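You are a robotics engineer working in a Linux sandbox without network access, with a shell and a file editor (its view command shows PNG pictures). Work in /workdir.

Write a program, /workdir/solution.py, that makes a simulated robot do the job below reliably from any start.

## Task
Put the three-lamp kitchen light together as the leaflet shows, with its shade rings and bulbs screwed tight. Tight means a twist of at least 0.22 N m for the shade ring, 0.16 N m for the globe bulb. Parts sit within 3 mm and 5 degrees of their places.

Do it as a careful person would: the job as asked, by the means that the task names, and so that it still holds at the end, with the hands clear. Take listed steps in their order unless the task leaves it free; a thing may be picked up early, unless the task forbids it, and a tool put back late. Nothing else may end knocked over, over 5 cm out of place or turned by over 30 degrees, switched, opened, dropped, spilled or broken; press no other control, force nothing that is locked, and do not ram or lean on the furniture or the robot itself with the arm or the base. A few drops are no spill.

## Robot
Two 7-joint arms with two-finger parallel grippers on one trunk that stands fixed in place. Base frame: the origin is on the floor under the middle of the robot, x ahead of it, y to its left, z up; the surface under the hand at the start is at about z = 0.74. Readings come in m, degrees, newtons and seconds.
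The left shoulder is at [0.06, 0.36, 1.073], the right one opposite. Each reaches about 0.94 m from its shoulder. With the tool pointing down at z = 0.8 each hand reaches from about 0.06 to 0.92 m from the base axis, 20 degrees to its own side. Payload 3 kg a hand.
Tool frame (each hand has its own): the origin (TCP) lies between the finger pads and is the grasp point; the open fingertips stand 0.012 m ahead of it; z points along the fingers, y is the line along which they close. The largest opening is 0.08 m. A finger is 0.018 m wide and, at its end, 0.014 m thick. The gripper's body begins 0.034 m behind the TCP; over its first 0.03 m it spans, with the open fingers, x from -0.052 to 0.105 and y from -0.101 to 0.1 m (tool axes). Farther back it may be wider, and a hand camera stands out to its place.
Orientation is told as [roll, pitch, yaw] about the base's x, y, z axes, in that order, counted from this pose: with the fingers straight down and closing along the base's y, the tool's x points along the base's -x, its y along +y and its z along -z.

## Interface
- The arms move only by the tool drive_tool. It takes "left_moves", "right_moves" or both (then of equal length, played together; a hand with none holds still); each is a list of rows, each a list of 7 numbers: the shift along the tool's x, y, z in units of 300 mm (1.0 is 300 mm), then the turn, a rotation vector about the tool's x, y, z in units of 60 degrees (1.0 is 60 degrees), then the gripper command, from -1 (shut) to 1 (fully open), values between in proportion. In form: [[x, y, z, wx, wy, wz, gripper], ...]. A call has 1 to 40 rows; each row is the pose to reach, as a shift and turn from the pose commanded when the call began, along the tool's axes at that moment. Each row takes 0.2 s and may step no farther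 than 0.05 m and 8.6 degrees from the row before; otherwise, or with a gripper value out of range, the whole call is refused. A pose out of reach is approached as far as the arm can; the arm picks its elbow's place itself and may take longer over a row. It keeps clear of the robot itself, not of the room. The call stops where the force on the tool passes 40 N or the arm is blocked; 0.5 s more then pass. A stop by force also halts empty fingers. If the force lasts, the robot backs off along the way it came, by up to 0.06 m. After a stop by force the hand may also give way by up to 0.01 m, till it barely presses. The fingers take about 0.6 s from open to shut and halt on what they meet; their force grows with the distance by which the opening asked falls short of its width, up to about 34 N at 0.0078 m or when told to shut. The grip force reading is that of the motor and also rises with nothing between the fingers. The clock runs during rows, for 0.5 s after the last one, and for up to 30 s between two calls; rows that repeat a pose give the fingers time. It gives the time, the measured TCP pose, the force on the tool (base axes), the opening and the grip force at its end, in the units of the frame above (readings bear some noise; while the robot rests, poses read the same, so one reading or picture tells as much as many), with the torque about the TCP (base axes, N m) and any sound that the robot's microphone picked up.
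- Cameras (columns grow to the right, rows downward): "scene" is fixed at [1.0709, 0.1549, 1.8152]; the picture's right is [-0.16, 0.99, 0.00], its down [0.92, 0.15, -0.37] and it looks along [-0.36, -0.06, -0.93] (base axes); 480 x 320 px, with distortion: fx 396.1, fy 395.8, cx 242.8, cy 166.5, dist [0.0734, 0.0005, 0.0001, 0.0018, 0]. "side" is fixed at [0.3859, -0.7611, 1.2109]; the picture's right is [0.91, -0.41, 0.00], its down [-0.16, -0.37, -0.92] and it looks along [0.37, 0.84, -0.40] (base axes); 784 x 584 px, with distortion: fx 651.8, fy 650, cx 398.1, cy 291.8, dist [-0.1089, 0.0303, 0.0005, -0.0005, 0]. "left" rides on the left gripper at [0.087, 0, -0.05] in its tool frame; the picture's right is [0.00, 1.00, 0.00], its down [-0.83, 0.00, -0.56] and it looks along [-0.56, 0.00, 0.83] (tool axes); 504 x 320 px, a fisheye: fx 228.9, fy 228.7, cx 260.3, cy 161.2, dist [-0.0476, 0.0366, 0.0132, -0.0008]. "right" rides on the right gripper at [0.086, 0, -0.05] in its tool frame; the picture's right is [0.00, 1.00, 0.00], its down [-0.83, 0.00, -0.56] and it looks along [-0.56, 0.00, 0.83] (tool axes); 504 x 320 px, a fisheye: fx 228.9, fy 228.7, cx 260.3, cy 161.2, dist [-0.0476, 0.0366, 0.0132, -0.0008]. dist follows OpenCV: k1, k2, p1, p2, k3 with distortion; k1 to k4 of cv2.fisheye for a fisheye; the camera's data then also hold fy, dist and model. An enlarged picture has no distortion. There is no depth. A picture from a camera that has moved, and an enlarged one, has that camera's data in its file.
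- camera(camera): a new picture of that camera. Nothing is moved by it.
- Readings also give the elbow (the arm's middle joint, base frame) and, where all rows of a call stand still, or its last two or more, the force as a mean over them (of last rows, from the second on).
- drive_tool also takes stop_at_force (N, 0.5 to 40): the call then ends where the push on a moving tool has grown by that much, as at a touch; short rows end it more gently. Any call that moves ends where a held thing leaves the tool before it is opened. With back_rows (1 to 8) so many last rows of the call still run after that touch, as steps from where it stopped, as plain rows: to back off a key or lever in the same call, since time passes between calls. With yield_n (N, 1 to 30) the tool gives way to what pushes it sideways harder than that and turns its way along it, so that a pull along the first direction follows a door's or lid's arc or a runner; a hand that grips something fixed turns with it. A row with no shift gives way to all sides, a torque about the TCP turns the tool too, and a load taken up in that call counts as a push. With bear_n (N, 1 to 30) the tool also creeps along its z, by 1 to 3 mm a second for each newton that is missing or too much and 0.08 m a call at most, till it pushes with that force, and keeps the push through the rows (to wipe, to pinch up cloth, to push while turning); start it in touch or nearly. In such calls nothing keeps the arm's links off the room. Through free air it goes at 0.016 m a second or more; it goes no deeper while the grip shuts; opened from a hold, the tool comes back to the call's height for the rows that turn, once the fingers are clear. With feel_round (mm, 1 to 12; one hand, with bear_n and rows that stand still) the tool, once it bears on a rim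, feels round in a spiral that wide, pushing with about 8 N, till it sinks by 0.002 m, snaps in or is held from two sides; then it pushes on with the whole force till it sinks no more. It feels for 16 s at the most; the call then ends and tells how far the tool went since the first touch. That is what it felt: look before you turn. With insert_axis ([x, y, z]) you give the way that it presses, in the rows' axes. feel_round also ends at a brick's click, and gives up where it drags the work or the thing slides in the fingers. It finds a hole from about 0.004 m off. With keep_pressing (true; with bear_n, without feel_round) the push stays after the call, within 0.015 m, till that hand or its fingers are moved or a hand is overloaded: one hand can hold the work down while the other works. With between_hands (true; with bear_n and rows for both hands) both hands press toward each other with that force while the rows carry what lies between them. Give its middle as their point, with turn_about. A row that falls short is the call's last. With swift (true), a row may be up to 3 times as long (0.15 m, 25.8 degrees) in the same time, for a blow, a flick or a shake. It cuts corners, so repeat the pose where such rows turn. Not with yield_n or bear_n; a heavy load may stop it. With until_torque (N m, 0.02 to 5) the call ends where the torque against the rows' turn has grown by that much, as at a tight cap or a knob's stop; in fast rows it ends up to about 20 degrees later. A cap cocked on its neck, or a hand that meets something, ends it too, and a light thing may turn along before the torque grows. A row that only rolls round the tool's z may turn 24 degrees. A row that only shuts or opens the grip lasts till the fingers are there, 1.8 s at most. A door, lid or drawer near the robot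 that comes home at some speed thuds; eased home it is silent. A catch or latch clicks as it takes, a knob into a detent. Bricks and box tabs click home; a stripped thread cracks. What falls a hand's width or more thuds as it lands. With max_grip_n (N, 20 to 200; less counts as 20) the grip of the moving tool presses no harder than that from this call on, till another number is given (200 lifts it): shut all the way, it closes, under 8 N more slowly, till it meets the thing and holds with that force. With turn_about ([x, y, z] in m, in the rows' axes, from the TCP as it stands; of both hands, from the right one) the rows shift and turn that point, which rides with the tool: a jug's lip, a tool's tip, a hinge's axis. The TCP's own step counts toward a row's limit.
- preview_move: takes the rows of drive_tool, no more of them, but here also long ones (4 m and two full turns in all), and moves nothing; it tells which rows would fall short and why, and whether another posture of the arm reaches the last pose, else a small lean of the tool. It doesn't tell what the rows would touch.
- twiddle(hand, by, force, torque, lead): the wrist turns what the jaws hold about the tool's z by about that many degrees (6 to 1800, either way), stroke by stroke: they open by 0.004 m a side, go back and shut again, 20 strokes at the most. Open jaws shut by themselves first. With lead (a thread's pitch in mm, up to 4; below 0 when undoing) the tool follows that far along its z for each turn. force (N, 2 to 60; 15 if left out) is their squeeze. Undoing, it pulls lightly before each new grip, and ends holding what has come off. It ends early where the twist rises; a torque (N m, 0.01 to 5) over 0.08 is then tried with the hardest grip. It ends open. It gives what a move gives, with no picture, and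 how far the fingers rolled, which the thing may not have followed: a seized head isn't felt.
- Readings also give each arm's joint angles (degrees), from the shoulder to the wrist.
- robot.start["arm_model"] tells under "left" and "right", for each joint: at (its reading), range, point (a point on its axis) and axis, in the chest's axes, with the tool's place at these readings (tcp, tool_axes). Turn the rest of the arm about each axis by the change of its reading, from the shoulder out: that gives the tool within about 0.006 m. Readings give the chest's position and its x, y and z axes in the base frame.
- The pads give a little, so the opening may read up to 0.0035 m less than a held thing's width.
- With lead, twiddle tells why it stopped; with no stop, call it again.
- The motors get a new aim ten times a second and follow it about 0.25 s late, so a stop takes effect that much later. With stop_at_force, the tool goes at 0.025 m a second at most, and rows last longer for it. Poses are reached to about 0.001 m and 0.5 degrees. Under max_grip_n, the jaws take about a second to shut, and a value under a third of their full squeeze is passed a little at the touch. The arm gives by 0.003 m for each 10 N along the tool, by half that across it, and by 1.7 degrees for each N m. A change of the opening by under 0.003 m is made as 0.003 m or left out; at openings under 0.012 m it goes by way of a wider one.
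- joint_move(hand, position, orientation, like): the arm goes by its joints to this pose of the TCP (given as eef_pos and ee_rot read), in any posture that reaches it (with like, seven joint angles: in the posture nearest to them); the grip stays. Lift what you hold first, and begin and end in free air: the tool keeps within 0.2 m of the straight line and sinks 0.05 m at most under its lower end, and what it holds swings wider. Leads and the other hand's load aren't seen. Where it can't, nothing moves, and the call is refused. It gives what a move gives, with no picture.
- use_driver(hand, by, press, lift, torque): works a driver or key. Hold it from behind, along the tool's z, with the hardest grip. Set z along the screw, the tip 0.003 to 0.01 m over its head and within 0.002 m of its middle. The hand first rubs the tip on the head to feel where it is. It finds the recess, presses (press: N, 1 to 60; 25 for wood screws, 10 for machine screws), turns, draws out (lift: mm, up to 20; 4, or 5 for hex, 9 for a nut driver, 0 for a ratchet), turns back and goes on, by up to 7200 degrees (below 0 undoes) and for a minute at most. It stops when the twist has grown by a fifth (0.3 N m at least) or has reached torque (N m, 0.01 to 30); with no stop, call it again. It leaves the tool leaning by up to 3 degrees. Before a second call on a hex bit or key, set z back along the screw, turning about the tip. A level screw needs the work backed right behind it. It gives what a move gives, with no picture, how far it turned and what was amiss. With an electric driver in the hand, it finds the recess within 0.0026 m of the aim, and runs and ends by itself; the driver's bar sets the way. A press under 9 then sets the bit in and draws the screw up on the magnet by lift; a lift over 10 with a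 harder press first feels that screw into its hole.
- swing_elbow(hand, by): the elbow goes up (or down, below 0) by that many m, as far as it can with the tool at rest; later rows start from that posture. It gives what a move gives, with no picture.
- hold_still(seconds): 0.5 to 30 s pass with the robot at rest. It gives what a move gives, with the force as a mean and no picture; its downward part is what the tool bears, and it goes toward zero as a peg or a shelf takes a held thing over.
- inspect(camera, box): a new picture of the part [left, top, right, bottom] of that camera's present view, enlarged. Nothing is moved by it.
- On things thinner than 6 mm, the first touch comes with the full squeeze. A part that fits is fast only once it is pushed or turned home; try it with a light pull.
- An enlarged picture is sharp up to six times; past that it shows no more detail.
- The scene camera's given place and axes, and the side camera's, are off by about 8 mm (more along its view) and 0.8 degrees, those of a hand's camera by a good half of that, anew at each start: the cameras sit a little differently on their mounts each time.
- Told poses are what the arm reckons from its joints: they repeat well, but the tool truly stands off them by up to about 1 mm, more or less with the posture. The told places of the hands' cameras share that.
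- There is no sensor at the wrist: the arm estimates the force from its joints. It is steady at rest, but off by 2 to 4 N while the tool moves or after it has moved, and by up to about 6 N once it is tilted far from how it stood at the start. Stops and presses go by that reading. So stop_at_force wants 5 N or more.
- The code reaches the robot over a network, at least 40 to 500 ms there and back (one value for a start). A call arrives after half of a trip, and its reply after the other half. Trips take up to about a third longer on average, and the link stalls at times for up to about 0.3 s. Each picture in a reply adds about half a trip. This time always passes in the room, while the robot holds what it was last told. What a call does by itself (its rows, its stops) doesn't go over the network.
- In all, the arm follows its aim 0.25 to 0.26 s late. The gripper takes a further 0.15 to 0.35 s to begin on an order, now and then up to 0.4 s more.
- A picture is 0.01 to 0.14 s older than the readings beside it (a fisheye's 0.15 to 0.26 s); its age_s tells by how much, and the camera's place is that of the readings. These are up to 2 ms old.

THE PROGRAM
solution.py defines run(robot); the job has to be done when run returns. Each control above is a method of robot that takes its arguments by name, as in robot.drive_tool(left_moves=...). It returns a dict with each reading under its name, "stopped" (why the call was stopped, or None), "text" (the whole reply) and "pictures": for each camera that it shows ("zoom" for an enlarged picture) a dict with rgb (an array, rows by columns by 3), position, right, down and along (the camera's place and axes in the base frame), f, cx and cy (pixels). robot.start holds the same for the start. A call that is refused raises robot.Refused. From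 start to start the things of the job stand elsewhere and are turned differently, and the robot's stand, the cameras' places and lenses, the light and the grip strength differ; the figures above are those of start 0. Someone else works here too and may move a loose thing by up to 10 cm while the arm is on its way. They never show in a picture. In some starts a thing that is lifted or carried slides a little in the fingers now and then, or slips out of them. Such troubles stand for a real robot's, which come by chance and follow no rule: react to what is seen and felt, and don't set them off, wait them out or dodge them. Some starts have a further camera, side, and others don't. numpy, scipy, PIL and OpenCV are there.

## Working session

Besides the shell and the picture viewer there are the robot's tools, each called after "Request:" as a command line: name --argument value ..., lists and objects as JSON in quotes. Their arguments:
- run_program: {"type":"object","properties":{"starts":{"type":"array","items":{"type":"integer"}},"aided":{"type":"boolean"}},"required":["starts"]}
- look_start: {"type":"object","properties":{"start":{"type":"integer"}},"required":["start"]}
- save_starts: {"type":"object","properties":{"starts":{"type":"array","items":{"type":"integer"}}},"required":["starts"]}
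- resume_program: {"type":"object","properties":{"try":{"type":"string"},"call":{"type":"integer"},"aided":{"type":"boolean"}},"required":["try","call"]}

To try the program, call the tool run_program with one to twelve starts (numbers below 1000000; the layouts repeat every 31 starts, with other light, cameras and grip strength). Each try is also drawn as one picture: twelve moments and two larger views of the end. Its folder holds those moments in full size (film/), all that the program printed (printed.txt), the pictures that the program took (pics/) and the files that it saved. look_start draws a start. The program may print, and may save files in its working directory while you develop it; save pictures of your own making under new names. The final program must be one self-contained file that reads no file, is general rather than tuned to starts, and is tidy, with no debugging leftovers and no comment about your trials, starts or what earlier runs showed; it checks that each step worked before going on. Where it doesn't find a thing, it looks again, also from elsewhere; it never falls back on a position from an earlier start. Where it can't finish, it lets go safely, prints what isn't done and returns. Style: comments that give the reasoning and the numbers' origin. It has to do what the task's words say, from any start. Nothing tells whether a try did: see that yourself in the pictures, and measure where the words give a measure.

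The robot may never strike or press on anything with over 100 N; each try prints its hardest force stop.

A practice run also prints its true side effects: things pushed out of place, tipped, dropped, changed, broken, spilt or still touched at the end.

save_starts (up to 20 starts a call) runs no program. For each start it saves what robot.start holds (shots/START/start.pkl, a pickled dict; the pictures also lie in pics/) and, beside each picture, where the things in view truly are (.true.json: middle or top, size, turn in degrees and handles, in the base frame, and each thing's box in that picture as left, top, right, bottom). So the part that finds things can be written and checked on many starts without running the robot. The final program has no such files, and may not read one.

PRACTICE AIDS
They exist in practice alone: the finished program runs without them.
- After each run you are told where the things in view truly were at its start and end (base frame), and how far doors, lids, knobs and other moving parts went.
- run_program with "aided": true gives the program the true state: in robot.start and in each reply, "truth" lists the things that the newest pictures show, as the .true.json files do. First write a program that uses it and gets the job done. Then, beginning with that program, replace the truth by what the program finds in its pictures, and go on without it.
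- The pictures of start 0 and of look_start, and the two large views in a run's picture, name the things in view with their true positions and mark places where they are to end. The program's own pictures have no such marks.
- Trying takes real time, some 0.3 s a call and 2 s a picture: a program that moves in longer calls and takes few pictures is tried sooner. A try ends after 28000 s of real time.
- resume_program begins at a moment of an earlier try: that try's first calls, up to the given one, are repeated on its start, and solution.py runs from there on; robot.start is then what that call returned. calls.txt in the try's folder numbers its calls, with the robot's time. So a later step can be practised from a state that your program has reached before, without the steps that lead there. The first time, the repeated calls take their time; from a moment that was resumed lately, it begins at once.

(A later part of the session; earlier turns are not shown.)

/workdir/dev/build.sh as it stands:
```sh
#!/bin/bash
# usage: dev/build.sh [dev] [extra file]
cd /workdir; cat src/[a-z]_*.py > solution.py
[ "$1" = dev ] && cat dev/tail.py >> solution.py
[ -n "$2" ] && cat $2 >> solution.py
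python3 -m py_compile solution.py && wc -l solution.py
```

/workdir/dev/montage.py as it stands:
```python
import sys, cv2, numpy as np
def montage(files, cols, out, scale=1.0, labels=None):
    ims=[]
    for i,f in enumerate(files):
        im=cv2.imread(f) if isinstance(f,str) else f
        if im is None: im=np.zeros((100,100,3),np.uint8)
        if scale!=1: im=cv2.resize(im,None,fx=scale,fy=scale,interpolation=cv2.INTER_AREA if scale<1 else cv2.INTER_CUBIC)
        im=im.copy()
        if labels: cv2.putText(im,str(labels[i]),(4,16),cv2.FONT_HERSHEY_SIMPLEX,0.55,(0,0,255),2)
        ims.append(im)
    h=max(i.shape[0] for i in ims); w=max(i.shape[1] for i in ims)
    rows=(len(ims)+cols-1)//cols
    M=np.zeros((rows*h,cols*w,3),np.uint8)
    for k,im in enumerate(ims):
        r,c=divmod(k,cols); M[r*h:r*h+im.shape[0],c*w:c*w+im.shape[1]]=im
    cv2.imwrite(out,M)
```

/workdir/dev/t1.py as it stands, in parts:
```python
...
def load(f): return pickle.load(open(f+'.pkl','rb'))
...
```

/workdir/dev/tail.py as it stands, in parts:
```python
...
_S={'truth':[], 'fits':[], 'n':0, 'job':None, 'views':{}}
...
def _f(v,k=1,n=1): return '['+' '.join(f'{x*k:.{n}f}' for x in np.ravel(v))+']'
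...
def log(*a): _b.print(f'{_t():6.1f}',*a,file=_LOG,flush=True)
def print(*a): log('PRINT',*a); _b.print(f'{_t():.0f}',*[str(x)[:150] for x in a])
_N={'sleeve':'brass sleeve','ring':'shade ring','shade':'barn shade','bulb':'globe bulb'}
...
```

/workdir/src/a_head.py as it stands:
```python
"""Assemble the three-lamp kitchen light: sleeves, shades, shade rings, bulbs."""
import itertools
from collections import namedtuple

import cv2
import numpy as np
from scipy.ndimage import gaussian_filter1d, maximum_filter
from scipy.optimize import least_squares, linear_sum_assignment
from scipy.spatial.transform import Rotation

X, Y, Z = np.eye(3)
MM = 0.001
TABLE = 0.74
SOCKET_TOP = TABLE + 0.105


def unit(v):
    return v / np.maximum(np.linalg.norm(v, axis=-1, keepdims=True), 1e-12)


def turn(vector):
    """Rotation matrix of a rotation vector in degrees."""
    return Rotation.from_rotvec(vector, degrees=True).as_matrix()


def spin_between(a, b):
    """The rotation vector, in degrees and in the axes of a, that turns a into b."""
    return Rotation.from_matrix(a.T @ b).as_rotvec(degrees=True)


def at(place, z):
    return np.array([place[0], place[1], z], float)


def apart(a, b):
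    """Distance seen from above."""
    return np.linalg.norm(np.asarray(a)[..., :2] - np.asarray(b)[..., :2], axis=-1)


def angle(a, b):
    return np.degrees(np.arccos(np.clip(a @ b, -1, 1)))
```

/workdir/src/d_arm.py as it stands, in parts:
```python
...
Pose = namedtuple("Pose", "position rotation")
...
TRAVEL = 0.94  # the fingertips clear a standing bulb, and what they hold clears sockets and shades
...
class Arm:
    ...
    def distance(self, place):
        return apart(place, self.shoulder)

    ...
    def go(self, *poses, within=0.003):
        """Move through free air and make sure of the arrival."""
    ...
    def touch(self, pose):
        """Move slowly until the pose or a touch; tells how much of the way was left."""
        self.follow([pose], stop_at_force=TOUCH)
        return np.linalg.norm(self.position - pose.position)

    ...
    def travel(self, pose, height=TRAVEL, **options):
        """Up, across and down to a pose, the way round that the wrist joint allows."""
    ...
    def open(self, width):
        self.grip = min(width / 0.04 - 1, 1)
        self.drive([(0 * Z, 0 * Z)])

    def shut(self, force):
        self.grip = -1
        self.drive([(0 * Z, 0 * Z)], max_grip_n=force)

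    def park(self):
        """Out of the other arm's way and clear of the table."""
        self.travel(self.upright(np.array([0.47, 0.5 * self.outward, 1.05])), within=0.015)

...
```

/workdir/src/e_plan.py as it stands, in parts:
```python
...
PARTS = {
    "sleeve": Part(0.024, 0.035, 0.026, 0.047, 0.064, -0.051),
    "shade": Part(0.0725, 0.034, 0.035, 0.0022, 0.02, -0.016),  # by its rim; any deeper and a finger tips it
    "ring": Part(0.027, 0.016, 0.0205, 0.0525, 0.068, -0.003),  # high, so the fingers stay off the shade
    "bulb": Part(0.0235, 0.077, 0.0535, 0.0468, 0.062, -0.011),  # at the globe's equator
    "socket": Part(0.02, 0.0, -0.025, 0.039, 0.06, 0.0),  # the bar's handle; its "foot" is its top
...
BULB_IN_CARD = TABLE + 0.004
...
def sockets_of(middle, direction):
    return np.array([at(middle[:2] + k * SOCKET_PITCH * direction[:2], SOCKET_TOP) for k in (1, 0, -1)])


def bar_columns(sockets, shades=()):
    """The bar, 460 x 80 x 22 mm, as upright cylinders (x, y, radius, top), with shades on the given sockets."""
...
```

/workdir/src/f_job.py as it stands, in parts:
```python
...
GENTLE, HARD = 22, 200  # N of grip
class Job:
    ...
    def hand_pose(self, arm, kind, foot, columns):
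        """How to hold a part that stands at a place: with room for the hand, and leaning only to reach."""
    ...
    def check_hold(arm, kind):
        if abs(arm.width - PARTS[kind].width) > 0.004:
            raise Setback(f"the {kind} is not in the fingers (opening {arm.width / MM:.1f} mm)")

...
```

```bash
cd /workdir && for s in 3:108:135 3:236:262 6:505:535 8:118:170 8:296:325; do IFS=: read a b c <<< $s; echo "=== start $a"; awk -v b=$b -v c=$c '$1>=b && $1<=c' runs/013_start$a/log.txt | cut -c1-150 | grep -v "^.......  c.* n[0-9]*  \[.*w 80" ; done | head -190
```

```text
=== start 3
 109.0   c65 l n1 {'max_grip_n': 200} [639.8 334.1 765.7] [-0.1 0.0 27.4] j7 30.6 F [0.1 0.5 0.7] Tz 0.42 w 48.0 37.2  
 111.0 > put_on left sleeve[-0 -0 26] 0
 111.0   c66 l n15  [640.2 333.4 882.5] [-0.1 -0.1 27.3] j7 30.3 F [0.3 -0.9 -1.1] Tz 0.12 w 0.0 0.1 STOP stopped in row 5 (left hand): the held thing
 112.5 PRINT Setback: the left arm was stopped: stopped in row 5 (left hand): the held thing left the tool; the commanded pose is now the measured one
 112.5   c67 l n1  [640.0 333.4 882.9] [-0.1 -0.1 27.3] j7 30.3 F [0.2 -0.9 -1.7] Tz 0.14 w 16.0 0.1  
 113.7 > locate_bar
 117.1  search socket v70 locate_bar sup 0.85 d [10.2 -3.8 0.0] ax [0.0 0.0] dT[0.4 0.5 0.0]
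 117.1  search socket v71 locate_bar sup 0.94 d [6.8 -3.7 0.0] ax [0.0 0.0] dT[-0.1 -0.0 0.0]
 117.1  search socket v72 locate_bar sup 0.95 d [3.7 -2.9 0.0] ax [0.0 0.0] dT[-0.4 0.2 0.0]
 117.1    sockets [826.6 311.3 788.9 150.0 751.4 -10.6]
 117.1 > survey
 125.3    shade [652 470 740] [0.00 0.00 1.00]
 125.3    shade [840 470 740] [0.00 0.00 1.00]
 125.3    shade [776 -260 740] [0.00 0.00 1.00]
 125.3    sleeve [642 320 740] [0.00 0.00 1.00]
 125.3    ring [648 -102 740] [0.00 0.00 1.00]
 125.3    ring [614 -4 740] [0.00 0.00 1.00]
 125.3    ring [634 80 740] [0.00 0.00 1.00]
 125.3    bulb [610 -190 744] [0.00 0.00 1.00]
 125.3    bulb [604 -256 744] [0.00 0.00 1.00]
 125.3    bulb [600 -322 744] [0.00 0.00 1.00]
 125.3    front 0.546
 125.3 > install sleeve 0
 125.3 > take left sleeve[642 320 740]
 125.3   c78 l n21  [642.6 319.6 809.8] [-0.1 0.0 -4.1] j7 2.8 F [0.6 -0.4 -0.7] Tz 0.21 w 64.0 0.2  
 130.8  search sleeve v79 take sup 0.91 d [0.7 0.8 0.0] ax [0.0 0.0] dT[-0.3 -0.2 0.5] tilt 0
 130.8   c80 l n5 {'stop_at_force': 7} [642.8 320.4 766.1] [-0.2 0.0 -4.1] j7 3.1 F [-1.0 -0.9 0.3] Tz 0.26 w 64.0 0.1  
 133.5   c81 l n1 {'max_grip_n': 200} [642.8 320.4 766.2] [-0.2 0.0 -4.1] j7 3.1 F [-0.6 -0.8 0.0] Tz 0.25 w 46.7 37.0  
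=== start 3
 236.8  search shade v139 take sup 0.72 d [0.9 0.1 0.0] ax [0.0 0.0] dT[-0.1 0.1 0.0] tilt 0
 236.8   c140 l n5 {'stop_at_force': 7} [580.9 456.3 774.1] [-0.2 -0.1 -79.3] j7 -100.6 F [0.6 0.7 1.1] Tz 0.34 w 19.5 0.2  
 239.2   c141 l n1 {'max_grip_n': 200} [580.9 456.4 774.2] [-0.2 -0.2 -79.7] j7 -101.0 F [0.1 0.6 0.6] Tz 0.31 w 3.5 37.2  
 240.4 > put_on left shade[1 73 34] 1
 240.4   c142 l n20  [581.0 456.2 851.2] [-0.2 -0.1 -79.8] j7 -96.9 F [0.8 -0.7 0.2] Tz 0.1 w 0.0 28.4 STOP stopped in row 4 (left hand): the held thi
 241.7 PRINT Setback: the left arm was stopped: stopped in row 4 (left hand): the held thing left the tool; the commanded pose is now the measured one
 241.7   c143 l n1  [581.2 456.2 851.1] [-0.2 -0.1 -79.8] j7 -97.0 F [0.3 0.2 0.6] Tz 0.14 w 16.0 0.1  
 242.9   c144 r n1  [471.6 -500.0 1051.9] [0.0 -0.1 -18.8] j7 13.1 F [-1.4 0.7 -0.6] Tz -0.08 w 35.8 0.1  
 244.2 > survey
 244.2   c145 r n1  [470.2 -499.6 1050.5] [0.0 -0.1 -18.8] j7 13.2 F [-0.9 0.6 -0.3] Tz -0.14 w 35.8 0.3  
 245.0   c146 l n6  [580.7 456.0 940.2] [-0.2 -0.1 -79.7] j7 -92.7 F [0.3 -0.2 -2.0] Tz -0.05 w 79.7 0.1  
 246.8   c147 l n6  [580.9 456.0 940.4] [0.0 0.1 38.8] j7 24.9 F [0.6 0.3 0.1] Tz 0.08 w 79.7 0.0  
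 248.6   c148 l n12  [678.8 120.0 1059.7] [0.2 0.2 -0.2] j7 18.7 F [0.0 0.5 -0.8] Tz 0.18 w 79.7 0.0  
 251.6   c150 l n10  [680.2 400.3 1059.6] [0.1 0.2 -0.2] j7 -6.9 F [0.4 -1.8 -0.5] Tz 0.14 w 79.7 0.0  
 254.4   c152 l n17  [619.9 -160.3 1061.0] [-0.2 -0.1 -0.1] j7 42.2 F [0.5 0.3 -1.2] Tz 0.2 w 79.7 0.1  
 258.8    shade [646 468 740] [0.00 0.00 1.00]
 258.8    shade [840 470 740] [0.00 0.00 1.00]
 258.8    ring [648 -102 740] [0.00 0.00 1.00]
 258.8    ring [634 86 740] [0.00 0.00 1.00]
 258.8    ring [616 -4 740] [0.00 0.00 1.00]
 258.8    bulb [610 -190 744] [0.00 0.00 1.00]
 258.8    bulb [604 -256 744] [0.00 0.00 1.00]
 258.8    bulb [600 -322 744] [0.00 0.00 1.00]
 258.8    front 0.546
 258.8 > install shade 1
 258.8 > take left shade[646 468 740]
 258.8   c154 r n1  [470.5 -499.5 1050.6] [0.0 -0.1 -18.8] j7 13.2 F [-1.4 1.4 -0.5] Tz -0.05 w 35.8 0.0  
 260.4   c155 l n6  [619.9 -160.2 1061.5] [0.0 -0.1 -132.5] j7 -85.2 F [0.5 -1.1 -1.4] Tz 0.08 w 20.2 0.0  
=== start 6
 505.0  search bulb v278 take sup 0.72 d [-1.3 2.0 0.0] ax [0.0 0.0] dT[-0.3 -0.0 -0.5] tilt 0
 505.0   c279 r n5 {'stop_at_force': 7} [634.7 -311.4 798.3] [0.1 -0.1 40.5] j7 -28.8 F [-0.8 1.6 1.9] Tz 0.17 w 61.5 0.1  
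 508.1   c280 r n1 {'max_grip_n': 22} [634.7 -311.4 798.3] [0.1 -0.1 40.5] j7 -28.8 F [-0.8 1.4 1.9] Tz 0.17 w 46.6 19.3  
 509.6 > put_on right bulb[0 -1 54] 2
 509.6   c281 r n17  [634.8 -311.3 898.8] [0.2 0.0 40.9] j7 -32.0 F [1.6 -0.2 0.7] Tz 0.1 w 26.7 0.0 STOP stopped in row 4 (right hand): the held thin
 511.3 PRINT Setback: the right arm was stopped: stopped in row 4 (right hand): the held thing left the tool; the commanded pose is now the measured o
 511.3   c282 r n1  [634.5 -311.3 899.1] [0.1 -0.1 40.9] j7 -32.0 F [2.2 0.2 0.9] Tz 0.18 w 42.7 0.1  
 512.3 > survey
 512.3   c283 r n16  [470.4 -499.9 1050.0] [0.1 0.2 -18.8] j7 -0.7 F [0.2 0.3 0.8] Tz -0.01 w 42.7 0.0  
 526.2    bulb [680 -190 744] [0.00 0.00 1.00]
 526.2    bulb [658 -252 744] [0.00 0.00 1.00]
 526.2    bulb [634 -314 744] [0.00 0.00 1.00]
 526.2    front 0.548
 526.2 > install bulb 0
 526.2 > take right bulb[634 -314 744]
 531.1   c291 r n17  [634.4 -313.5 850.9] [0.3 0.1 40.6] j7 -31.2 F [-0.6 1.1 -0.5] Tz 0.1 w 61.7 0.0  
=== start 8
 120.2   c71 l n1 {'max_grip_n': 200} [701.9 268.4 766.2] [0.2 -0.1 -8.1] j7 2.4 F [3.1 -0.1 -0.6] Tz 0.1 w 47.6 24.8  
 122.1 > put_on left sleeve[0 -0 26] 1
 122.1   c72 l n16  [702.0 268.7 918.3] [0.0 0.2 -8.1] j7 1.4 F [1.1 1.2 -1.8] Tz 0.03 w 34.3 0.0 STOP stopped in row 6 (left hand): the held thing le
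 123.8 PRINT Setback: the left arm was stopped: stopped in row 6 (left hand): the held thing left the tool; the commanded pose is now the measured one
 123.8   c73 l n1  [702.0 268.7 918.3] [0.0 0.2 -8.1] j7 1.4 F [0.9 1.0 -1.5] Tz 0.05 w 49.9 0.0  
 125.1 > locate_bar
 128.1  search socket v76 locate_bar sup 0.79 d [8.2 -2.2 0.0] ax [0.0 0.0] dT[1.0 1.6 0.0]
 128.1  search socket v77 locate_bar sup 0.92 d [6.2 -2.0 0.0] ax [0.0 0.0] dT[1.6 0.7 0.0]
 128.1  search socket v78 locate_bar sup 0.85 d [3.9 -1.5 0.0] ax [0.0 0.0] dT[2.0 0.1 0.0]
 128.1    sockets [827.5 210.5 763.6 57.7 699.5 -94.8]
 128.1 > survey
 135.6    shade [656 508 740] [0.00 0.00 1.00]
 135.6    shade [882 468 740] [0.00 0.00 1.00]
 135.6    shade [910 -246 740] [0.00 0.00 1.00]
 135.6    sleeve [702 254 740] [0.00 0.00 1.00]
 135.6    sleeve [624 334 740] [0.00 0.00 1.00]
 135.6    ring [628 22 740] [0.00 0.00 1.00]
 135.6    ring [602 162 740] [0.00 0.00 1.00]
 135.6    ring [610 248 740] [0.00 0.00 1.00]
 135.6    bulb [610 -202 744] [0.00 0.00 1.00]
 135.6    bulb [632 -264 744] [0.00 0.00 1.00]
 135.6    bulb [656 -326 744] [0.00 0.00 1.00]
 135.6    front 0.544
 135.6 > install sleeve 1
 135.6 > take left sleeve[702 254 740]
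 135.6   c84 l n20  [702.3 253.6 809.6] [-0.2 0.0 -9.6] j7 2.7 F [1.1 0.6 0.0] Tz 0.07 w 64.0 0.1  
 141.1  search sleeve v85 take sup 0.96 d [-0.6 -1.8 0.0] ax [0.0 0.0] dT[0.4 0.2 0.5] tilt 0
 141.1   c86 l n5 {'stop_at_force': 7} [702.3 252.0 766.3] [-0.2 0.0 -9.6] j7 3.1 F [1.2 1.0 0.8] Tz 0.13 w 64.0 0.1  
 143.7   c87 l n1 {'max_grip_n': 200} [702.3 252.2 766.3] [-0.2 0.0 -9.5] j7 3.1 F [1.3 0.9 0.8] Tz 0.12 w 47.2 25.1  
 145.4 > put_on left sleeve[1 -0 26] 1
 145.4   c88 l n16  [701.7 251.3 882.0] [0.3 0.0 -9.5] j7 2.8 F [0.9 0.1 0.8] Tz -0.07 w 0.0 19.9 STOP stopped in row 5 (left hand): the held thing le
 146.9 PRINT Setback: the left arm was stopped: stopped in row 5 (left hand): the held thing left the tool; the commanded pose is now the measured one
 146.9   c89 l n1  [701.7 251.2 882.4] [0.3 -0.1 -9.5] j7 2.9 F [1.1 0.0 1.5] Tz -0.1 w 16.0 0.0  
 148.5 > locate_bar
 151.4  search socket v92 locate_bar sup 0.81 d [3.4 0.7 0.0] ax [0.0 0.0] dT[1.8 2.3 0.0]
 151.4  search socket v93 locate_bar sup 0.93 d [6.5 -1.7 0.0] ax [0.0 0.0] dT[2.3 1.1 0.0]
 151.4  search socket v94 locate_bar sup 0.84 d [9.4 -3.5 0.0] ax [0.0 0.0] dT[2.5 0.4 0.0]
 151.4    sockets [828.3 211.1 764.3 58.1 700.0 -94.5]
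 151.4 > survey
 159.0    shade [656 508 740] [0.00 0.00 1.00]
 159.0    shade [882 468 740] [0.00 0.00 1.00]
 159.0    shade [910 -246 740] [0.00 0.00 1.00]
 159.0    sleeve [704 240 740] [0.00 0.00 1.00]
 159.0    sleeve [624 336 740] [0.00 0.00 1.00]
 159.0    ring [628 22 740] [0.00 0.00 1.00]
 159.0    ring [602 164 740] [0.00 0.00 1.00]
 159.0    ring [610 248 740] [0.00 0.00 1.00]
 159.0    bulb [610 -202 744] [0.00 0.00 1.00]
 159.0    bulb [632 -264 744] [0.00 0.00 1.00]
 159.0    bulb [656 -326 744] [0.00 0.00 1.00]
 159.0    front 0.544
 159.0 > install sleeve 1
 159.0 > take left sleeve[704 240 740]
 159.0   c100 l n20  [703.8 239.8 809.5] [-0.1 0.0 -10.4] j7 3.8 F [1.2 0.6 0.7] Tz 0.04 w 64.0 0.1  
 164.2  search sleeve v101 take sup 0.93 d [-0.7 -0.6 0.0] ax [0.0 0.0] dT[0.3 0.4 0.5] tilt 0
 164.2   c102 l n5 {'stop_at_force': 7} [703.2 239.5 765.9] [-0.1 0.0 -10.4] j7 4.2 F [2.0 -0.3 -0.3] Tz 0.03 w 64.0 0.1  
 166.8   c103 l n1 {'max_grip_n': 200} [703.2 239.6 765.9] [-0.1 0.0 -10.3] j7 4.2 F [2.0 -0.4 -0.4] Tz 0.04 w 46.8 24.5  
 168.3 > put_on left sleeve[-0 -0 26] 1
 168.3   c104 l n15  [764.2 57.8 939.9] [0.2 0.1 -23.5] j7 3.4 F [0.7 1.8 -0.8] Tz -0.09 w 46.8 24.6  
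=== start 8
 297.1  search shade v175 take sup 0.67 d [-0.2 -0.1 0.0] ax [0.0 0.0] dT[0.8 -0.1 0.0] tilt 0
 297.1   c176 l n5 {'stop_at_force': 7} [584.3 490.3 775.5] [-0.2 -0.1 -76.0] j7 -101.3 F [0.5 0.9 -0.2] Tz 0.09 w 20.3 0.0  
 299.4   c177 l n1 {'max_grip_n': 200} [584.3 490.2 775.6] [-0.1 -0.1 -75.9] j7 -101.3 F [0.3 1.4 -0.3] Tz 0.13 w 3.5 25.5  
 300.6 > put_on left shade[-0 74 35] 0
 300.6   c178 l n20  [584.7 490.7 877.0] [-0.2 -0.1 -76.0] j7 -96.0 F [0.8 -0.1 -0.2] Tz -0.07 w 0.0 17.5 STOP stopped in row 5 (left hand): the held 
 302.0 PRINT Setback: the left arm was stopped: stopped in row 5 (left hand): the held thing left the tool; the commanded pose is now the measured one
 302.0   c179 l n1  [584.7 490.7 877.5] [-0.2 -0.1 -75.9] j7 -96.0 F [-0.1 -0.4 0.3] Tz -0.13 w 16.0 0.1  
 303.2   c180 r n1  [470.6 -500.0 1050.8] [-0.1 -0.1 -18.4] j7 1.9 F [0.6 -0.6 0.2] Tz -0.04 w 35.9 0.1  
 304.4 > survey
 317.6    shade [644 504 740] [0.00 0.00 1.00]
 317.6    ring [612 30 740] [0.00 0.00 1.00]
 317.6    ring [602 162 740] [0.00 0.00 1.00]
 317.6    ring [610 248 740] [0.00 0.00 1.00]
 317.6    bulb [610 -202 744] [0.00 0.00 1.00]
 317.6    bulb [632 -264 744] [0.00 0.00 1.00]
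 317.6    bulb [654 -326 744] [0.00 0.00 1.00]
 317.6    front 0.544
 317.6 > install shade 0
 317.6 > take left shade[644 504 740]
 317.6   c189 l n6  [619.2 -159.7 1059.6] [-0.3 -0.1 -132.6] j7 -85.5 F [0.4 0.8 1.3] Tz -0.09 w 19.9 0.1  
 320.1   c190 l n25  [572.8 486.5 809.2] [0.0 -0.1 -76.3] j7 -94.9 F [1.1 -0.4 -0.1] Tz 0.03 w 19.9 0.1  
```

```bash
cd /workdir && grep -n -A70 "> screw left ring 2" runs/013_start2/log.txt | cut -c1-230 | head -64
```

```text
232: 315.1 > screw left ring 2
233- 315.1   c168 l n6  [748.0 -10.8 862.5] [0.3 0.0 73.1] j7 94.0 F [-0.1 -0.4 0.8] Tz 0.09 w 67.7 0.1  
234- 317.1   c169 l n1  [748.8 -9.8 862.5] [0.3 0.0 72.9] j7 93.8 F [-1.1 -1.5 0.6] Tz 0.1 w 67.7 0.1  
235- 318.0   c170 l n1 {'max_grip_n': 22} [748.8 -9.8 862.9] [-0.1 0.0 72.9] j7 93.6 F [-1.2 -0.2 -0.5] Tz 0.05 w 52.3 19.2  
236- 320.3   c171 l n15 {'until_torque': 0.3} [748.6 -10.3 860.4] [-0.2 0.2 165.3] j7 -158.6 F [-0.8 -1.8 0.1] Tz -0.03 w 51.8 18.0  
237- 324.0   c172 l n1  [748.6 -10.3 860.5] [-0.2 0.2 165.4] j7 -158.6 F [-0.5 -1.5 0.0] Tz 0.0 w 67.7 0.1  
238- 325.3   c173 l n12  [749.1 -9.8 860.7] [0.0 0.1 63.3] j7 84.5 F [0.0 -0.4 0.1] Tz -0.09 w 67.7 0.1  
239- 328.5   c174 l n1 {'max_grip_n': 22} [749.0 -9.5 860.3] [0.1 0.1 63.2] j7 84.4 F [-0.3 -0.6 0.1] Tz -0.1 w 53.3 18.7  
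240- 330.6   c175 l n14 {'until_torque': 0.3} [748.4 -9.8 858.1] [0.1 0.0 164.3] j7 -159.8 F [-4.0 -1.3 0.0] Tz -0.01 w 53.3 19.0  
241- 336.1   c176 l n1  [748.4 -9.8 858.1] [0.1 0.0 164.1] j7 -160.0 F [0.2 -1.6 -0.5] Tz -0.04 w 68.2 0.0  
242- 337.6   c177 l n13  [749.1 -9.8 858.4] [0.0 0.1 63.8] j7 85.6 F [-1.0 -0.5 0.5] Tz 0.07 w 68.2 0.0  
243- 340.9   c178 l n1 {'max_grip_n': 22} [749.4 -9.7 858.6] [0.0 0.1 63.7] j7 85.5 F [-1.0 -0.9 0.2] Tz 0.09 w 53.0 19.2  
244- 343.3   c179 l n14 {'until_torque': 0.3} [748.2 -10.1 856.2] [0.0 0.2 163.8] j7 -159.6 F [-4.5 -1.2 0.5] Tz -0.03 w 52.8 19.0  
245- 346.9   c180 l n1  [748.2 -10.0 856.2] [0.0 0.2 163.7] j7 -159.8 F [0.0 -1.3 0.0] Tz -0.05 w 67.9 0.0  
246- 348.8   c181 l n13  [748.9 -9.7 856.5] [-0.1 0.0 63.0] j7 85.3 F [-0.3 -1.4 -0.2] Tz 0.02 w 67.9 0.2  
247- 352.1   c182 l n1 {'max_grip_n': 22} [748.9 -9.9 856.6] [-0.1 0.0 63.0] j7 85.3 F [-0.3 -1.2 -0.4] Tz 0.08 w 52.1 18.3  
248- 354.3   c183 l n14 {'until_torque': 0.3} [748.2 -9.8 854.2] [-0.1 0.1 163.5] j7 -159.5 F [-0.7 -1.0 1.6] Tz 0.08 w 51.8 17.9  
249- 357.8   c184 l n1  [748.2 -9.8 854.3] [-0.1 0.1 163.5] j7 -159.5 F [-0.2 -0.5 1.5] Tz 0.08 w 67.9 0.1  
250- 359.2   c185 l n13  [749.2 -9.6 854.2] [-0.1 0.0 62.2] j7 84.8 F [-0.6 -2.2 0.0] Tz 0.0 w 67.9 0.0  
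251- 362.7   c186 l n1 {'max_grip_n': 22} [749.1 -9.5 854.2] [-0.1 0.0 62.2] j7 84.8 F [-0.5 -2.2 0.6] Tz -0.03 w 53.3 18.8  
252- 364.9   c187 l n14 {'until_torque': 0.3} [748.8 -10.0 852.5] [0.0 0.2 -160.8] j7 -125.5 F [2.6 -3.2 0.0] Tz -0.12 w 53.3 18.9 STOP stopped in row 12 (left hand): the torque grew by the amount asked; the commanded pose is now 
253- 368.7   c188 l n7  [748.3 -9.9 852.2] [0.0 0.3 -175.4] j7 -139.2 F [-1.7 -1.1 0.2] Tz 0.24 w 51.8 17.8  
254- 370.8   c189 l n1  [748.3 -9.9 852.3] [0.0 0.3 -175.4] j7 -139.3 F [-1.2 -1.5 0.0] Tz 0.01 w 67.7 0.1  
255- 372.1   c190 l n12  [748.5 -10.0 852.6] [-0.2 -0.2 62.9] j7 85.6 F [-1.5 -1.6 1.2] Tz -0.04 w 67.7 0.0  
256- 375.2   c191 l n1 {'max_grip_n': 22} [748.6 -9.9 852.6] [-0.2 -0.2 62.8] j7 85.5 F [-0.8 -2.0 1.3] Tz -0.02 w 51.8 19.0  
257- 377.4   c192 l n14 {'until_torque': 0.3} [748.8 -9.8 852.5] [-0.1 -0.2 60.7] j7 83.7 F [0.1 -0.2 1.3] Tz 0.14 w 51.8 13.9 STOP stopped in row 2 (left hand): the torque grew by the amount asked; the commanded pose is now the m
258- 378.4   c193 l n7  [748.8 -10.1 852.4] [-0.1 -0.3 46.0] j7 69.9 F [-0.7 -0.3 1.5] Tz 0.15 w 53.3 17.9  
259- 380.5   c194 l n1  [748.8 -10.0 852.4] [-0.1 -0.3 46.0] j7 69.9 F [-0.8 -0.4 1.5] Tz -0.06 w 68.4 0.1  
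260- 381.9   c195 l n3  [748.2 -10.4 853.5] [-0.1 -0.2 74.9] j7 97.3 F [-0.8 -0.6 0.8] Tz 0.1 w 68.4 0.0  
261- 383.2   c196 l n1 {'max_grip_n': 22} [748.3 -10.3 853.6] [-0.1 -0.2 74.8] j7 97.1 F [-0.8 -0.6 1.0] Tz 0.09 w 53.3 18.6  
262- 385.9   c197 l n15 {'until_torque': 0.3} [748.6 -10.2 853.3] [-0.1 -0.4 55.4] j7 79.0 F [0.4 0.0 1.1] Tz 0.0 w 52.8 17.1 STOP stopped in row 2 (left hand): the torque grew by the amount asked; the commanded pose is now the me
263- 387.1   c198 l n7  [748.3 -10.7 853.2] [-0.1 -0.4 40.9] j7 65.4 F [-1.5 -2.4 0.1] Tz 0.18 w 53.3 18.0  
264- 389.4   c199 l n1  [748.3 -10.7 853.2] [-0.1 -0.4 40.4] j7 64.9 F [0.5 -2.1 -0.7] Tz 0.02 w 68.2 0.1  
265- 390.5   c200 l n3  [748.3 -10.4 853.6] [-0.1 -0.3 74.7] j7 97.3 F [-0.2 -2.4 -0.3] Tz 0.12 w 68.2 0.0  
266- 391.8   c201 l n1 {'max_grip_n': 22} [748.3 -10.1 853.6] [-0.1 -0.3 74.8] j7 97.5 F [0.5 -2.2 -0.7] Tz 0.09 w 53.3 19.8  
267- 393.5   c202 l n15 {'until_torque': 0.3} [748.4 -10.4 853.4] [-0.1 -0.3 53.4] j7 77.3 F [-2.5 -1.7 0.2] Tz -0.11 w 52.8 18.4 STOP stopped in row 2 (left hand): the torque grew by the amount asked; the commanded pose is now th
268- 394.7   c203 l n7  [749.7 -9.2 853.4] [-0.1 -0.4 38.9] j7 63.6 F [2.0 -1.3 0.4] Tz 0.04 w 53.0 19.0  
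269- 396.9   c204 l n1  [748.4 -9.6 853.3] [0.0 -0.4 38.5] j7 63.3 F [-0.7 -1.8 -0.1] Tz -0.04 w 67.9 0.1  
270- 398.2   c205 l n3  [748.7 -9.1 853.3] [-0.1 -0.3 74.5] j7 97.3 F [0.1 -1.6 -0.5] Tz 0.0 w 67.9 0.1  
271- 399.5   c206 l n1  [749.1 -10.5 853.1] [-0.1 -0.3 74.4] j7 97.3 F [0.3 -0.6 0.3] Tz -0.01 w 67.9 0.0  
272- 400.4   c207 l n1 {'max_grip_n': 22} [748.6 -10.4 853.2] [0.0 -0.3 74.4] j7 97.2 F [0.5 -2.2 0.2] Tz 0.04 w 53.3 19.0  
273- 402.6   c208 l n15 {'until_torque': 0.3} [748.2 -10.8 853.1] [0.0 -0.4 55.3] j7 79.4 F [0.0 -0.7 0.0] Tz 0.07 w 52.6 17.0 STOP stopped in row 3 (left hand): the torque grew by the amount asked; the commanded pose is now the m
274- 403.8   c209 l n7  [747.8 -11.0 853.0] [-0.1 -0.4 40.5] j7 65.5 F [1.0 -0.6 1.5] Tz 0.05 w 53.3 18.2  
275- 405.9   c210 l n1  [747.8 -11.0 853.1] [-0.1 -0.4 40.0] j7 65.0 F [-0.4 -0.7 2.1] Tz 0.0 w 68.2 0.0  
276- 407.2 PRINT Setback: the ring does not come tight
277- 407.2   c211 r n1  [470.0 -499.8 1050.1] [-0.2 0.0 -19.0] j7 3.6 F [-0.7 0.4 -0.9] Tz -0.05 w 35.8 0.0  
278- 408.5 > survey
279- 408.5   c212 l n14  [680.4 120.1 1059.7] [0.2 0.1 0.0] j7 19.7 F [-0.3 -0.7 0.6] Tz -0.02 w 79.9 0.1  
280- 412.1   c214 l n10  [680.9 400.1 1060.1] [0.0 0.1 0.0] j7 -6.1 F [-0.1 -1.5 1.1] Tz 0.0 w 79.9 0.0  
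281- 415.1   c216 l n17  [619.7 -159.7 1060.5] [0.0 0.1 0.0] j7 43.0 F [-0.7 -1.7 0.4] Tz 0.02 w 79.9 0.0  
282- 419.6    ring [630 100 740] [0.00 0.00 1.00]
283- 419.6    ring [610 8 740] [0.00 0.00 1.00]
284- 419.6    bulb [668 -226 744] [0.00 0.00 1.00]
285- 419.6    bulb [680 -290 744] [0.00 0.00 1.00]
286- 419.6    bulb [692 -356 744] [0.00 0.00 1.00]
287- 419.6    front 0.55
288- 419.6 > install ring 2
289- 419.6 > take left ring[610 8 740]
290- 419.6   c218 l n15  [610.8 7.4 810.5] [0.0 0.0 -8.7] j7 24.0 F [-0.2 -1.2 0.8] Tz -0.02 w 68.4 0.1  
291- 424.2  search ring v219 take sup 0.87 d [0.2 1.5 0.0] ax [0.0 0.0] dT[0.2 -0.5 0.0] tilt 0
292- 424.2   c220 l n5 {'stop_at_force': 7} [610.4 8.7 760.1] [0.0 0.0 -8.7] j7 23.9 F [-0.7 -0.8 0.5] Tz 0.02 w 68.4 0.0  
293- 427.5   c221 l n1 {'max_grip_n': 200} [610.3 8.8 760.1] [0.0 0.0 -8.7] j7 23.9 F [-0.7 -0.7 0.5] Tz 0.01 w 52.6 31.8  
294- 429.2 > put_on left ring[0 1 20] 2
295- 429.2   c222 l n14  [749.0 -9.7 940.2] [-0.1 -0.1 -28.0] j7 0.7 F [0.1 -1.6 0.2] Tz 0.0 w 52.6 32.2  
```

```bash
cd /workdir && grep -rih -E "twist|twiddle|rolled" runs/00*/printed.txt runs/010*/printed.txt runs/00*/calls.txt | cut -c1-330 | head -30; ls runs/013_start22 runs/013_start22/film; python3 - <<'E'
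import pickle
d=pickle.load(open('/workdir/runs/013_start22/dbg.pkl','rb'))
k=max(d['views']); 
for t in d['views'][k]['truth']: print(t)
E
```

```text
heard: thud | fingers rolled: 180.0 | strokes: 2 -141.3
fingers rolled: 0.0 | strokes: 0 | stopped: the jaws are shut, and hold nothing -141.3
fingers rolled: 0.0 | strokes: 0 | stopped: the jaws are shut, and hold nothing -141.3
fingers rolled: 0.0 | strokes: 0 | stopped: the jaws are shut, and hold nothing -141.3
fingers rolled: 0.0 | strokes: 0 | stopped: the jaws are shut, and hold nothing -141.3
fingers rolled: 0.0 | strokes: 0 | stopped: the jaws are shut, and hold nothing -141.3
fingers rolled: 0.0 | strokes: 0 | stopped: the jaws are shut, and hold nothing -141.3
fingers rolled: 0.0 | strokes: 0 | stopped: the jaws are shut, and hold nothing -141.3
fingers rolled: 180.0 | strokes: 2 -147.6
fingers rolled: 180.0 | strokes: 2 -148.8
fingers rolled: 180.0 | strokes: 2 -149.5
fingers rolled: 180.0 | strokes: 2 -150.2
fingers rolled: 180.0 | strokes: 2 -150.4
fingers rolled: 180.0 | strokes: 2 -150.9
fingers rolled: 180.0 | strokes: 2 -151.4
tw t 376.9 [0.775, 0.1596, 0.8494] [0.1, 0.6, 170.5] F [-0.5, -1.1, 0.6] T [0.13, 0.02, -0.03] w 0.0658 0.2 STOP the twist at the wrist rose to the torque asked for
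fingers rolled: 2.0 | strokes: 2 | stopped: the twist at the wrist rose to the torque asked for -159.4
156 253.5 s twiddle
158 258.9 s twiddle
160 261.9 s twiddle
162 264.9 s twiddle
164 267.9 s twiddle
166 270.9 s twiddle
168 274.0 s twiddle
170 277.1 s twiddle
157 256.0 s twiddle
159 273.8 s twiddle
161 291.8 s twiddle
163 309.6 s twiddle
165 327.4 s twiddle
runs/013_start22:
calls.txt
dbg.pkl
film
film.png
log.txt
pics
printed.txt
solution.py

runs/013_start22/film:
00_0s.png
01_26s.png
02_68s.png
03_92s.png
04_135s.png
05_174s.png
06_254s.png
07_319s.png
08_443s.png
09_555s.png
10_727s.png
11_800s.png
{'name': 'three-lamp light bar', 'centre': [0.788, 0.133, 0.793], 'size': [0.46, 0.08, 0.105], 'yaw': -106.0, 'tilt': 0, 'foot_top_z': [0.74, 0.845]}
{'name': 'brass sleeve', 'centre': [0.833, 0.291, 0.811], 'size': [0.048, 0.048, 0.035], 'yaw': -68.0, 'tilt': 0, 'foot_top_z': [0.794, 0.829]}
{'name': 'barn shade', 'centre': [0.832, 0.292, 0.846], 'size': [0.145, 0.145, 0.034], 'yaw': -108.0, 'tilt': 0, 'foot_top_z': [0.829, 0.863]}
{'name': 'brass sleeve', 'centre': [0.788, 0.133, 0.811], 'size': [0.048, 0.048, 0.035], 'yaw': -93.0, 'tilt': 0, 'foot_top_z': [0.794, 0.829]}
{'name': 'barn shade', 'centre': [0.788, 0.133, 0.846], 'size': [0.145, 0.145, 0.034], 'yaw': -98.0, 'tilt': 0, 'foot_top_z': [0.829, 0.863]}
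{'name': 'brass sleeve', 'centre': [0.742, -0.026, 0.811], 'size': [0.048, 0.048, 0.035], 'yaw': -90.0, 'tilt': 0, 'foot_top_z': [0.794, 0.829]}
{'name': 'barn shade', 'centre': [0.742, -0.026, 0.846], 'size': [0.145, 0.145, 0.034], 'yaw': -63.0, 'tilt': 0, 'foot_top_z': [0.829, 0.863]}
{'name': 'shade ring', 'centre': [0.833, 0.292, 0.839], 'size': [0.054, 0.054, 0.016], 'yaw': 103.0, 'tilt': 0, 'foot_top_z': [0.831, 0.847]}
{'name': 'globe bulb', 'centre': [0.743, -0.025, 0.862], 'size': [0.047, 0.047, 0.077], 'yaw': -74.0, 'tilt': 0, 'foot_top_z': [0.823, 0.901]}
{'name': 'shade ring', 'centre': [0.788, 0.133, 0.839], 'size': [0.054, 0.054, 0.016], 'yaw': 109.0, 'tilt': 0, 'foot_top_z': [0.831, 0.847]}
{'name': 'globe bulb', 'centre': [0.788, 0.133, 0.862], 'size': [0.047, 0.047, 0.077], 'yaw': -115.0, 'tilt': 0, 'foot_top_z': [0.823, 0.9]}
{'name': 'shade ring', 'centre': [0.743, -0.025, 0.839], 'size': [0.054, 0.054, 0.016], 'yaw': -29.0, 'tilt': 0, 'foot_top_z': [0.831, 0.847]}
{'name': 'globe bulb', 'centre': [0.833, 0.292, 0.862], 'size': [0.047, 0.047, 0.077], 'yaw': -103.0, 'tilt': 0, 'foot_top_z': [0.823, 0.9]}
{'name': 'bulb holder card', 'centre': [0.598, -0.24, 0.752], 'size': [0.2, 0.064, 0.024], 'yaw': -92.0, 'tilt': 0, 'foot_top_z': [0.74, 0.764]}
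{'name': 'leaflet', 'centre': [1.106, 0.017, 0.873], 'size': [0.42, 0.193, 0.265], 'yaw': -93.0, 'tilt': 0, 'foot_top_z': [0.74, 1.005]}
```

```bash
cd /workdir && grep -E "^ *[0-9.]+ (>|PRINT|   [a-z])" runs/013_start18/log.txt | cut -c1-130 | head -90; cat dev/t1.py | head -40
```

```text
   0.0 > locate_bar
   4.9 > calibrate [801 234 845]
  24.9    mount [88.6 0.6 -58.0] [0.08 -0.12 -0.23]
  28.2    sockets [814.1 239.3 795.4 74.8 776.7 -89.4]
  28.2 > survey
  35.7    shade [656 488 740] [0.00 0.00 1.00]
  35.7    shade [808 -260 740] [0.00 0.00 1.00]
  35.7    shade [926 460 740] [0.00 0.00 1.00]
  35.7    sleeve [610 340 740] [0.00 0.00 1.00]
  35.7    sleeve [682 320 740] [0.00 0.00 1.00]
  35.7    sleeve [626 240 740] [0.00 0.00 1.00]
  35.7    ring [672 -72 740] [0.00 0.00 1.00]
  35.7    ring [600 38 740] [0.00 0.00 1.00]
  35.7    ring [606 124 740] [0.00 0.00 1.00]
  35.7    bulb [680 -168 744] [0.00 0.00 1.00]
  35.7    bulb [682 -234 744] [0.00 0.00 1.00]
  35.7    bulb [682 -300 744] [0.00 0.00 1.00]
  35.7    front 0.546
  35.7 > place_bar
  35.7 > set_aside ring[672 -72 740] [784 375 845 757 213 845 730 50 845] ()
  35.7 > take left ring[672 -72 740]
  46.6 > put_down left ring[-0 0 21] [630 -70 740]
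  54.9 > take left socket[795 75 845]
  70.9 > locate_bar
  74.3    sockets [784.9 376.6 758.3 213.3 731.8 50.1]
  74.3 > install sleeve 2
  74.3 > take left sleeve[626 240 740]
  83.0 > put_on left sleeve[0 0 26] 2
  95.3 > install sleeve 1
  95.3 > take left sleeve[682 320 740]
 104.3 > put_on left sleeve[0 0 26] 1
 115.6 > install sleeve 0
 115.6 > take left sleeve[610 340 740]
 124.4 > put_on left sleeve[1 -0 26] 0
 135.9 > free_rings
 135.9 > install shade 2
 135.9 > take right shade[808 -260 740]
 139.8 > calibrate [731 50 845]
 161.2    mount [87.7 -1.0 -47.8] [0.11 0.05 0.45]
 172.7 > put_on right shade[0 -72 35] 2
 184.7 > install shade 1
 184.7 > take left shade[926 460 740]
 199.9 > put_on left shade[-1 71 39] 1
 211.6 > install shade 0
 211.6 > take left shade[656 488 740]
 219.8 > put_on left shade[-0 73 35] 0
 230.7 > install ring 2
 230.7 > take left ring[630 -70 740]
 230.7 PRINT Setback: the left hand has no room at the ring
 232.9 > survey
 245.6    ring [630 -72 740] [0.00 0.00 1.00]
 245.6    ring [608 128 740] [0.00 0.00 1.00]
 245.6    ring [602 44 740] [0.00 0.00 1.00]
 245.6    bulb [680 -168 744] [0.00 0.00 1.00]
 245.6    bulb [682 -234 744] [0.00 0.00 1.00]
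 245.6    bulb [682 -300 744] [0.00 0.00 1.00]
 245.6    front 0.546
 245.6 > install ring 2
 245.6 > take left ring[630 -72 740]
 245.6 PRINT Setback: the left hand has no room at the ring
 247.4 > survey
 256.9    ring [630 -72 740] [0.00 0.00 1.00]
 256.9    ring [600 38 740] [0.00 0.00 1.00]
 256.9    ring [608 128 740] [0.00 0.00 1.00]
 256.9    bulb [680 -168 744] [0.00 0.00 1.00]
 256.9    bulb [682 -234 744] [0.00 0.00 1.00]
 256.9    bulb [682 -300 744] [0.00 0.00 1.00]
 256.9    front 0.546
 256.9 > install ring 2
 256.9 > take left ring[630 -72 740]
 256.9 PRINT Setback: the left hand has no room at the ring
 256.9 > survey
 267.1    ring [630 -72 740] [0.00 0.00 1.00]
 267.1    ring [602 44 740] [0.00 0.00 1.00]
 267.1    ring [608 128 740] [0.00 0.00 1.00]
 267.1    bulb [680 -168 744] [0.00 0.00 1.00]
 267.1    bulb [682 -234 744] [0.00 0.00 1.00]
 267.1    bulb [682 -298 744] [0.00 0.00 1.00]
 267.1    front 0.546
 267.1 > install ring 2
 267.1 > take left ring[630 -72 740]
 267.1 PRINT Setback: the left hand has no room at the ring
 267.1 PRINT Giving up: a step failed four times
 272.1 PRINT {'sleeve': [0, 1, 2], 'shade': [0, 1, 2], 'ring': [], 'bulb': []}
import sys,pickle,time; sys.path.insert(0,'dev')
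exec(open('src/a_head.py').read()); exec(open('src/b_see.py').read())
from base import rot_of
from montage import montage
np.set_printoptions(precision=4,suppress=True,linewidth=200)
def load(f): return pickle.load(open(f+'.pkl','rb'))
def mk(f,x,h='left',mount=None):
    p,s=load(f); R=rot_of(s[h+'_ee_rot']); t=np.array(s[h+'_eef_pos'])
    ax=np.array([p[k] for k in('right','down','along')])@turn(R@x[3:6]).T
    return View(p,t+R@(mount+x[:3]*MM),ax),t,R
def draw(v,kind,f,big=1):
    im=np.ascontiguousarray(v.lens['rgb'][...,::-1]); 
    if big!=1: im=cv2.resize(im,None,fx=big,fy=big,interpolation=cv2.INTER_CUBIC)
    P,_=outline(SHAPES[kind],f.foot,f.axis,v.eye)
    for u in v.project(P): cv2.circle(im,tuple(np.rint(((u+.5)*big-.5)*16).astype(int).tolist()),20,(0,0,255),-1,cv2.LINE_AA,4)
    for u in f.pixels: cv2.circle(im,tuple(np.rint(((u+.5)*big-.5)*16).astype(int).tolist()),14,(0,255,0),-1,cv2.LINE_AA,4)
    return im
if __name__=='__main__':
    d='runs/005_start0/'; M=np.array([.775,.159,.845]); mount=np.array([.087,0,-.05]); x=np.zeros(6)
    obs=[]
    for k in range(9):
        v,t,R=mk(d+f'cal{k}',x,mount=mount); t0=time.time()
        f=fit(v,'socket',M,shifts=[.012*X,.012*Y,.012*unit(M-v.eye)]); print(k,(f.foot-M)*1e3,f.support,time.time()-t0)
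        obs.append((f.foot,v.eye,R))
    def res(x):
        o=[]
        for c,e,R in obs:
            q=e+R@x[:3]*MM+turn(R@x[3:6])@(c-e)-at(M[:2]+x[6:8]*MM,.845); n=unit(c-e)
            o.append((q-0.7*n*(q@n))/MM)
        return np.concatenate(o)
    s=least_squares(res,np.zeros(8)); print(s.x,s.fun.reshape(-1,3)); pickle.dump(s.x,open('tmp/cal0b.pkl','wb'))
    x=s.x; ims=[]
    for name,kind,foot in [('005_start0/cal0','socket',M),('005_start0/sleeve','sleeve',[.627,.211,.74]),('005_start0/shade','shade',[.654,.502,.74]),('007_start0/ring','ring',None)]:
        v,t,R=mk('runs/'+name,x,mount=mount)
        if foot is None: foot=v.eye+v.axes[2]*(.75-v.eye[2])/v.axes[2][2]; foot[2]=.74
        f=fit(v,kind,foot,shifts=[.008*X,.008*Y]); g=fit(v,kind,f.foot,shifts=[.003*X,.003*Y,.003*Z],turns=[3*X,3*Y]); print(name,t,f.foot,f.support,g.foot,g.axis,g.support); ims.append(draw(v,kind,f))
    for name,kind,dz in [('005_start0/sleeve_held','sleeve',.026),('006_start0/sleeve_over','sleeve',.026),('008_start0/ring_over','ring',.0205),('006_start0/shade_over','shade',.035)]:
        v,t,R=mk('runs/'+name,x,mount=mount); foot=t+dz*R[:,2]-(kind=='shade')*.0715*R[:,1]
        f=fit(v,kind,foot,-R[:,2],shifts=[.005*R[:,0],.001*R[:,1],.005*R[:,2]],turns=[6*R[:,1],2*R[:,0]],pivot=t); print(name,R.T@(f.foot-t),R.T@f.axis,f.support); ims.append(draw(v,kind,f))
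    montage(ims,4,'tmp/m.png')
```

```bash
cd /workdir
cat > dev/x_slip.py <<'E'

def _assemble(s):
    T=lambda kind:[t for t in _S['truth'] if t['name']==_N[kind]]
    def refresh(arm):
        arm.robot.camera(camera='scene')
    refresh(s.left)
    s.sockets=None
    L=[t for t in _S['truth'] if t['name'].startswith('three')][0]; a=np.radians(L['yaw']); d=np.array([np.cos(a),np.sin(a)]); d*=np.sign(d[1])
    s.sockets=sockets_of(np.array(L['centre']),d)
    s.left.park()
    plan=['bulb']*14+['ring']*4+['sleeve']*6
    for n,kind in enumerate(plan):
        part=PARTS[kind]
        arm=s.right if kind=='bulb' else s.left
        if n==14: s.right.park()
        ok=[t for t in T(kind) if t['tilt']<4 and t['foot_top_z'][0]<0.746 and arm.distance(t['centre'])<0.79]
        if not ok: continue
        t=ok[n%len(ok)]; foot=at(t['centre'],BULB_IN_CARD if kind=='bulb' else TABLE)
        cols=bar_columns(s.sockets)+[[*u['centre'][:2],PARTS[k].radius,u['foot_top_z'][1]] for k in _N for u in T(k) if u is not t]
        try:
            pose=s.hand_pose(arm,kind,foot,cols)
            arm.grip=part.gape/0.04-1
            arm.travel(Pose(pose.position+0.05*Z,pose.rotation))
            refresh(arm)
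            if min(apart(u['centre'],foot) for u in T(kind))>0.002: print('moved',kind); continue
            arm.go(pose); arm.shut(GENTLE if kind=='bulb' else HARD); s.check_hold(arm,kind)
            arm.travel(Pose(at(pose.position+0.15*Y*(1 if kind=='bulb' else -1),TRAVEL),pose.rotation))
            s.check_hold(arm,kind)
            arm.travel(Pose(pose.position+0.03*Z,pose.rotation))
            refresh(arm)
            u=min(T(kind),key=lambda u:apart(u['centre'],foot)); off=np.array(u['centre'])-(foot+(0.03+part.height/2)*Z)
            log('CARRIED',kind,_f(off,1e3),u['tilt'])
            pose=Pose(pose.position-off,pose.rotation)
            arm.go(Pose(pose.position+0.025*Z,pose.rotation),within=0.001); arm.touch(pose); arm.open(part.gape)
            arm.go(Pose(pose.position+0.05*Z,pose.rotation)); refresh(arm)
        except Setback as e:
            z=arm.position; arm.open(0.07); arm.robot.hold_still(seconds=2); arm.go(Pose(at(z,0.98),arm.rotation)); arm.robot.camera(camera=arm.side); refresh(arm)
            print('n',n,kind,str(e)[20:70],'at',_f(z-foot,1e3,0))
            print('   ',[(_f(np.array(u['centre'])-at(foot,TABLE),1e3,0),u['tilt']) for u in T(kind) if kind=='bulb' or u['tilt']>3 or apart(u['centre'],foot)<0.06])
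Job.assemble=_assemble
E
dev/build.sh dev dev/x_slip.py
```

```text
1079 solution.py
```

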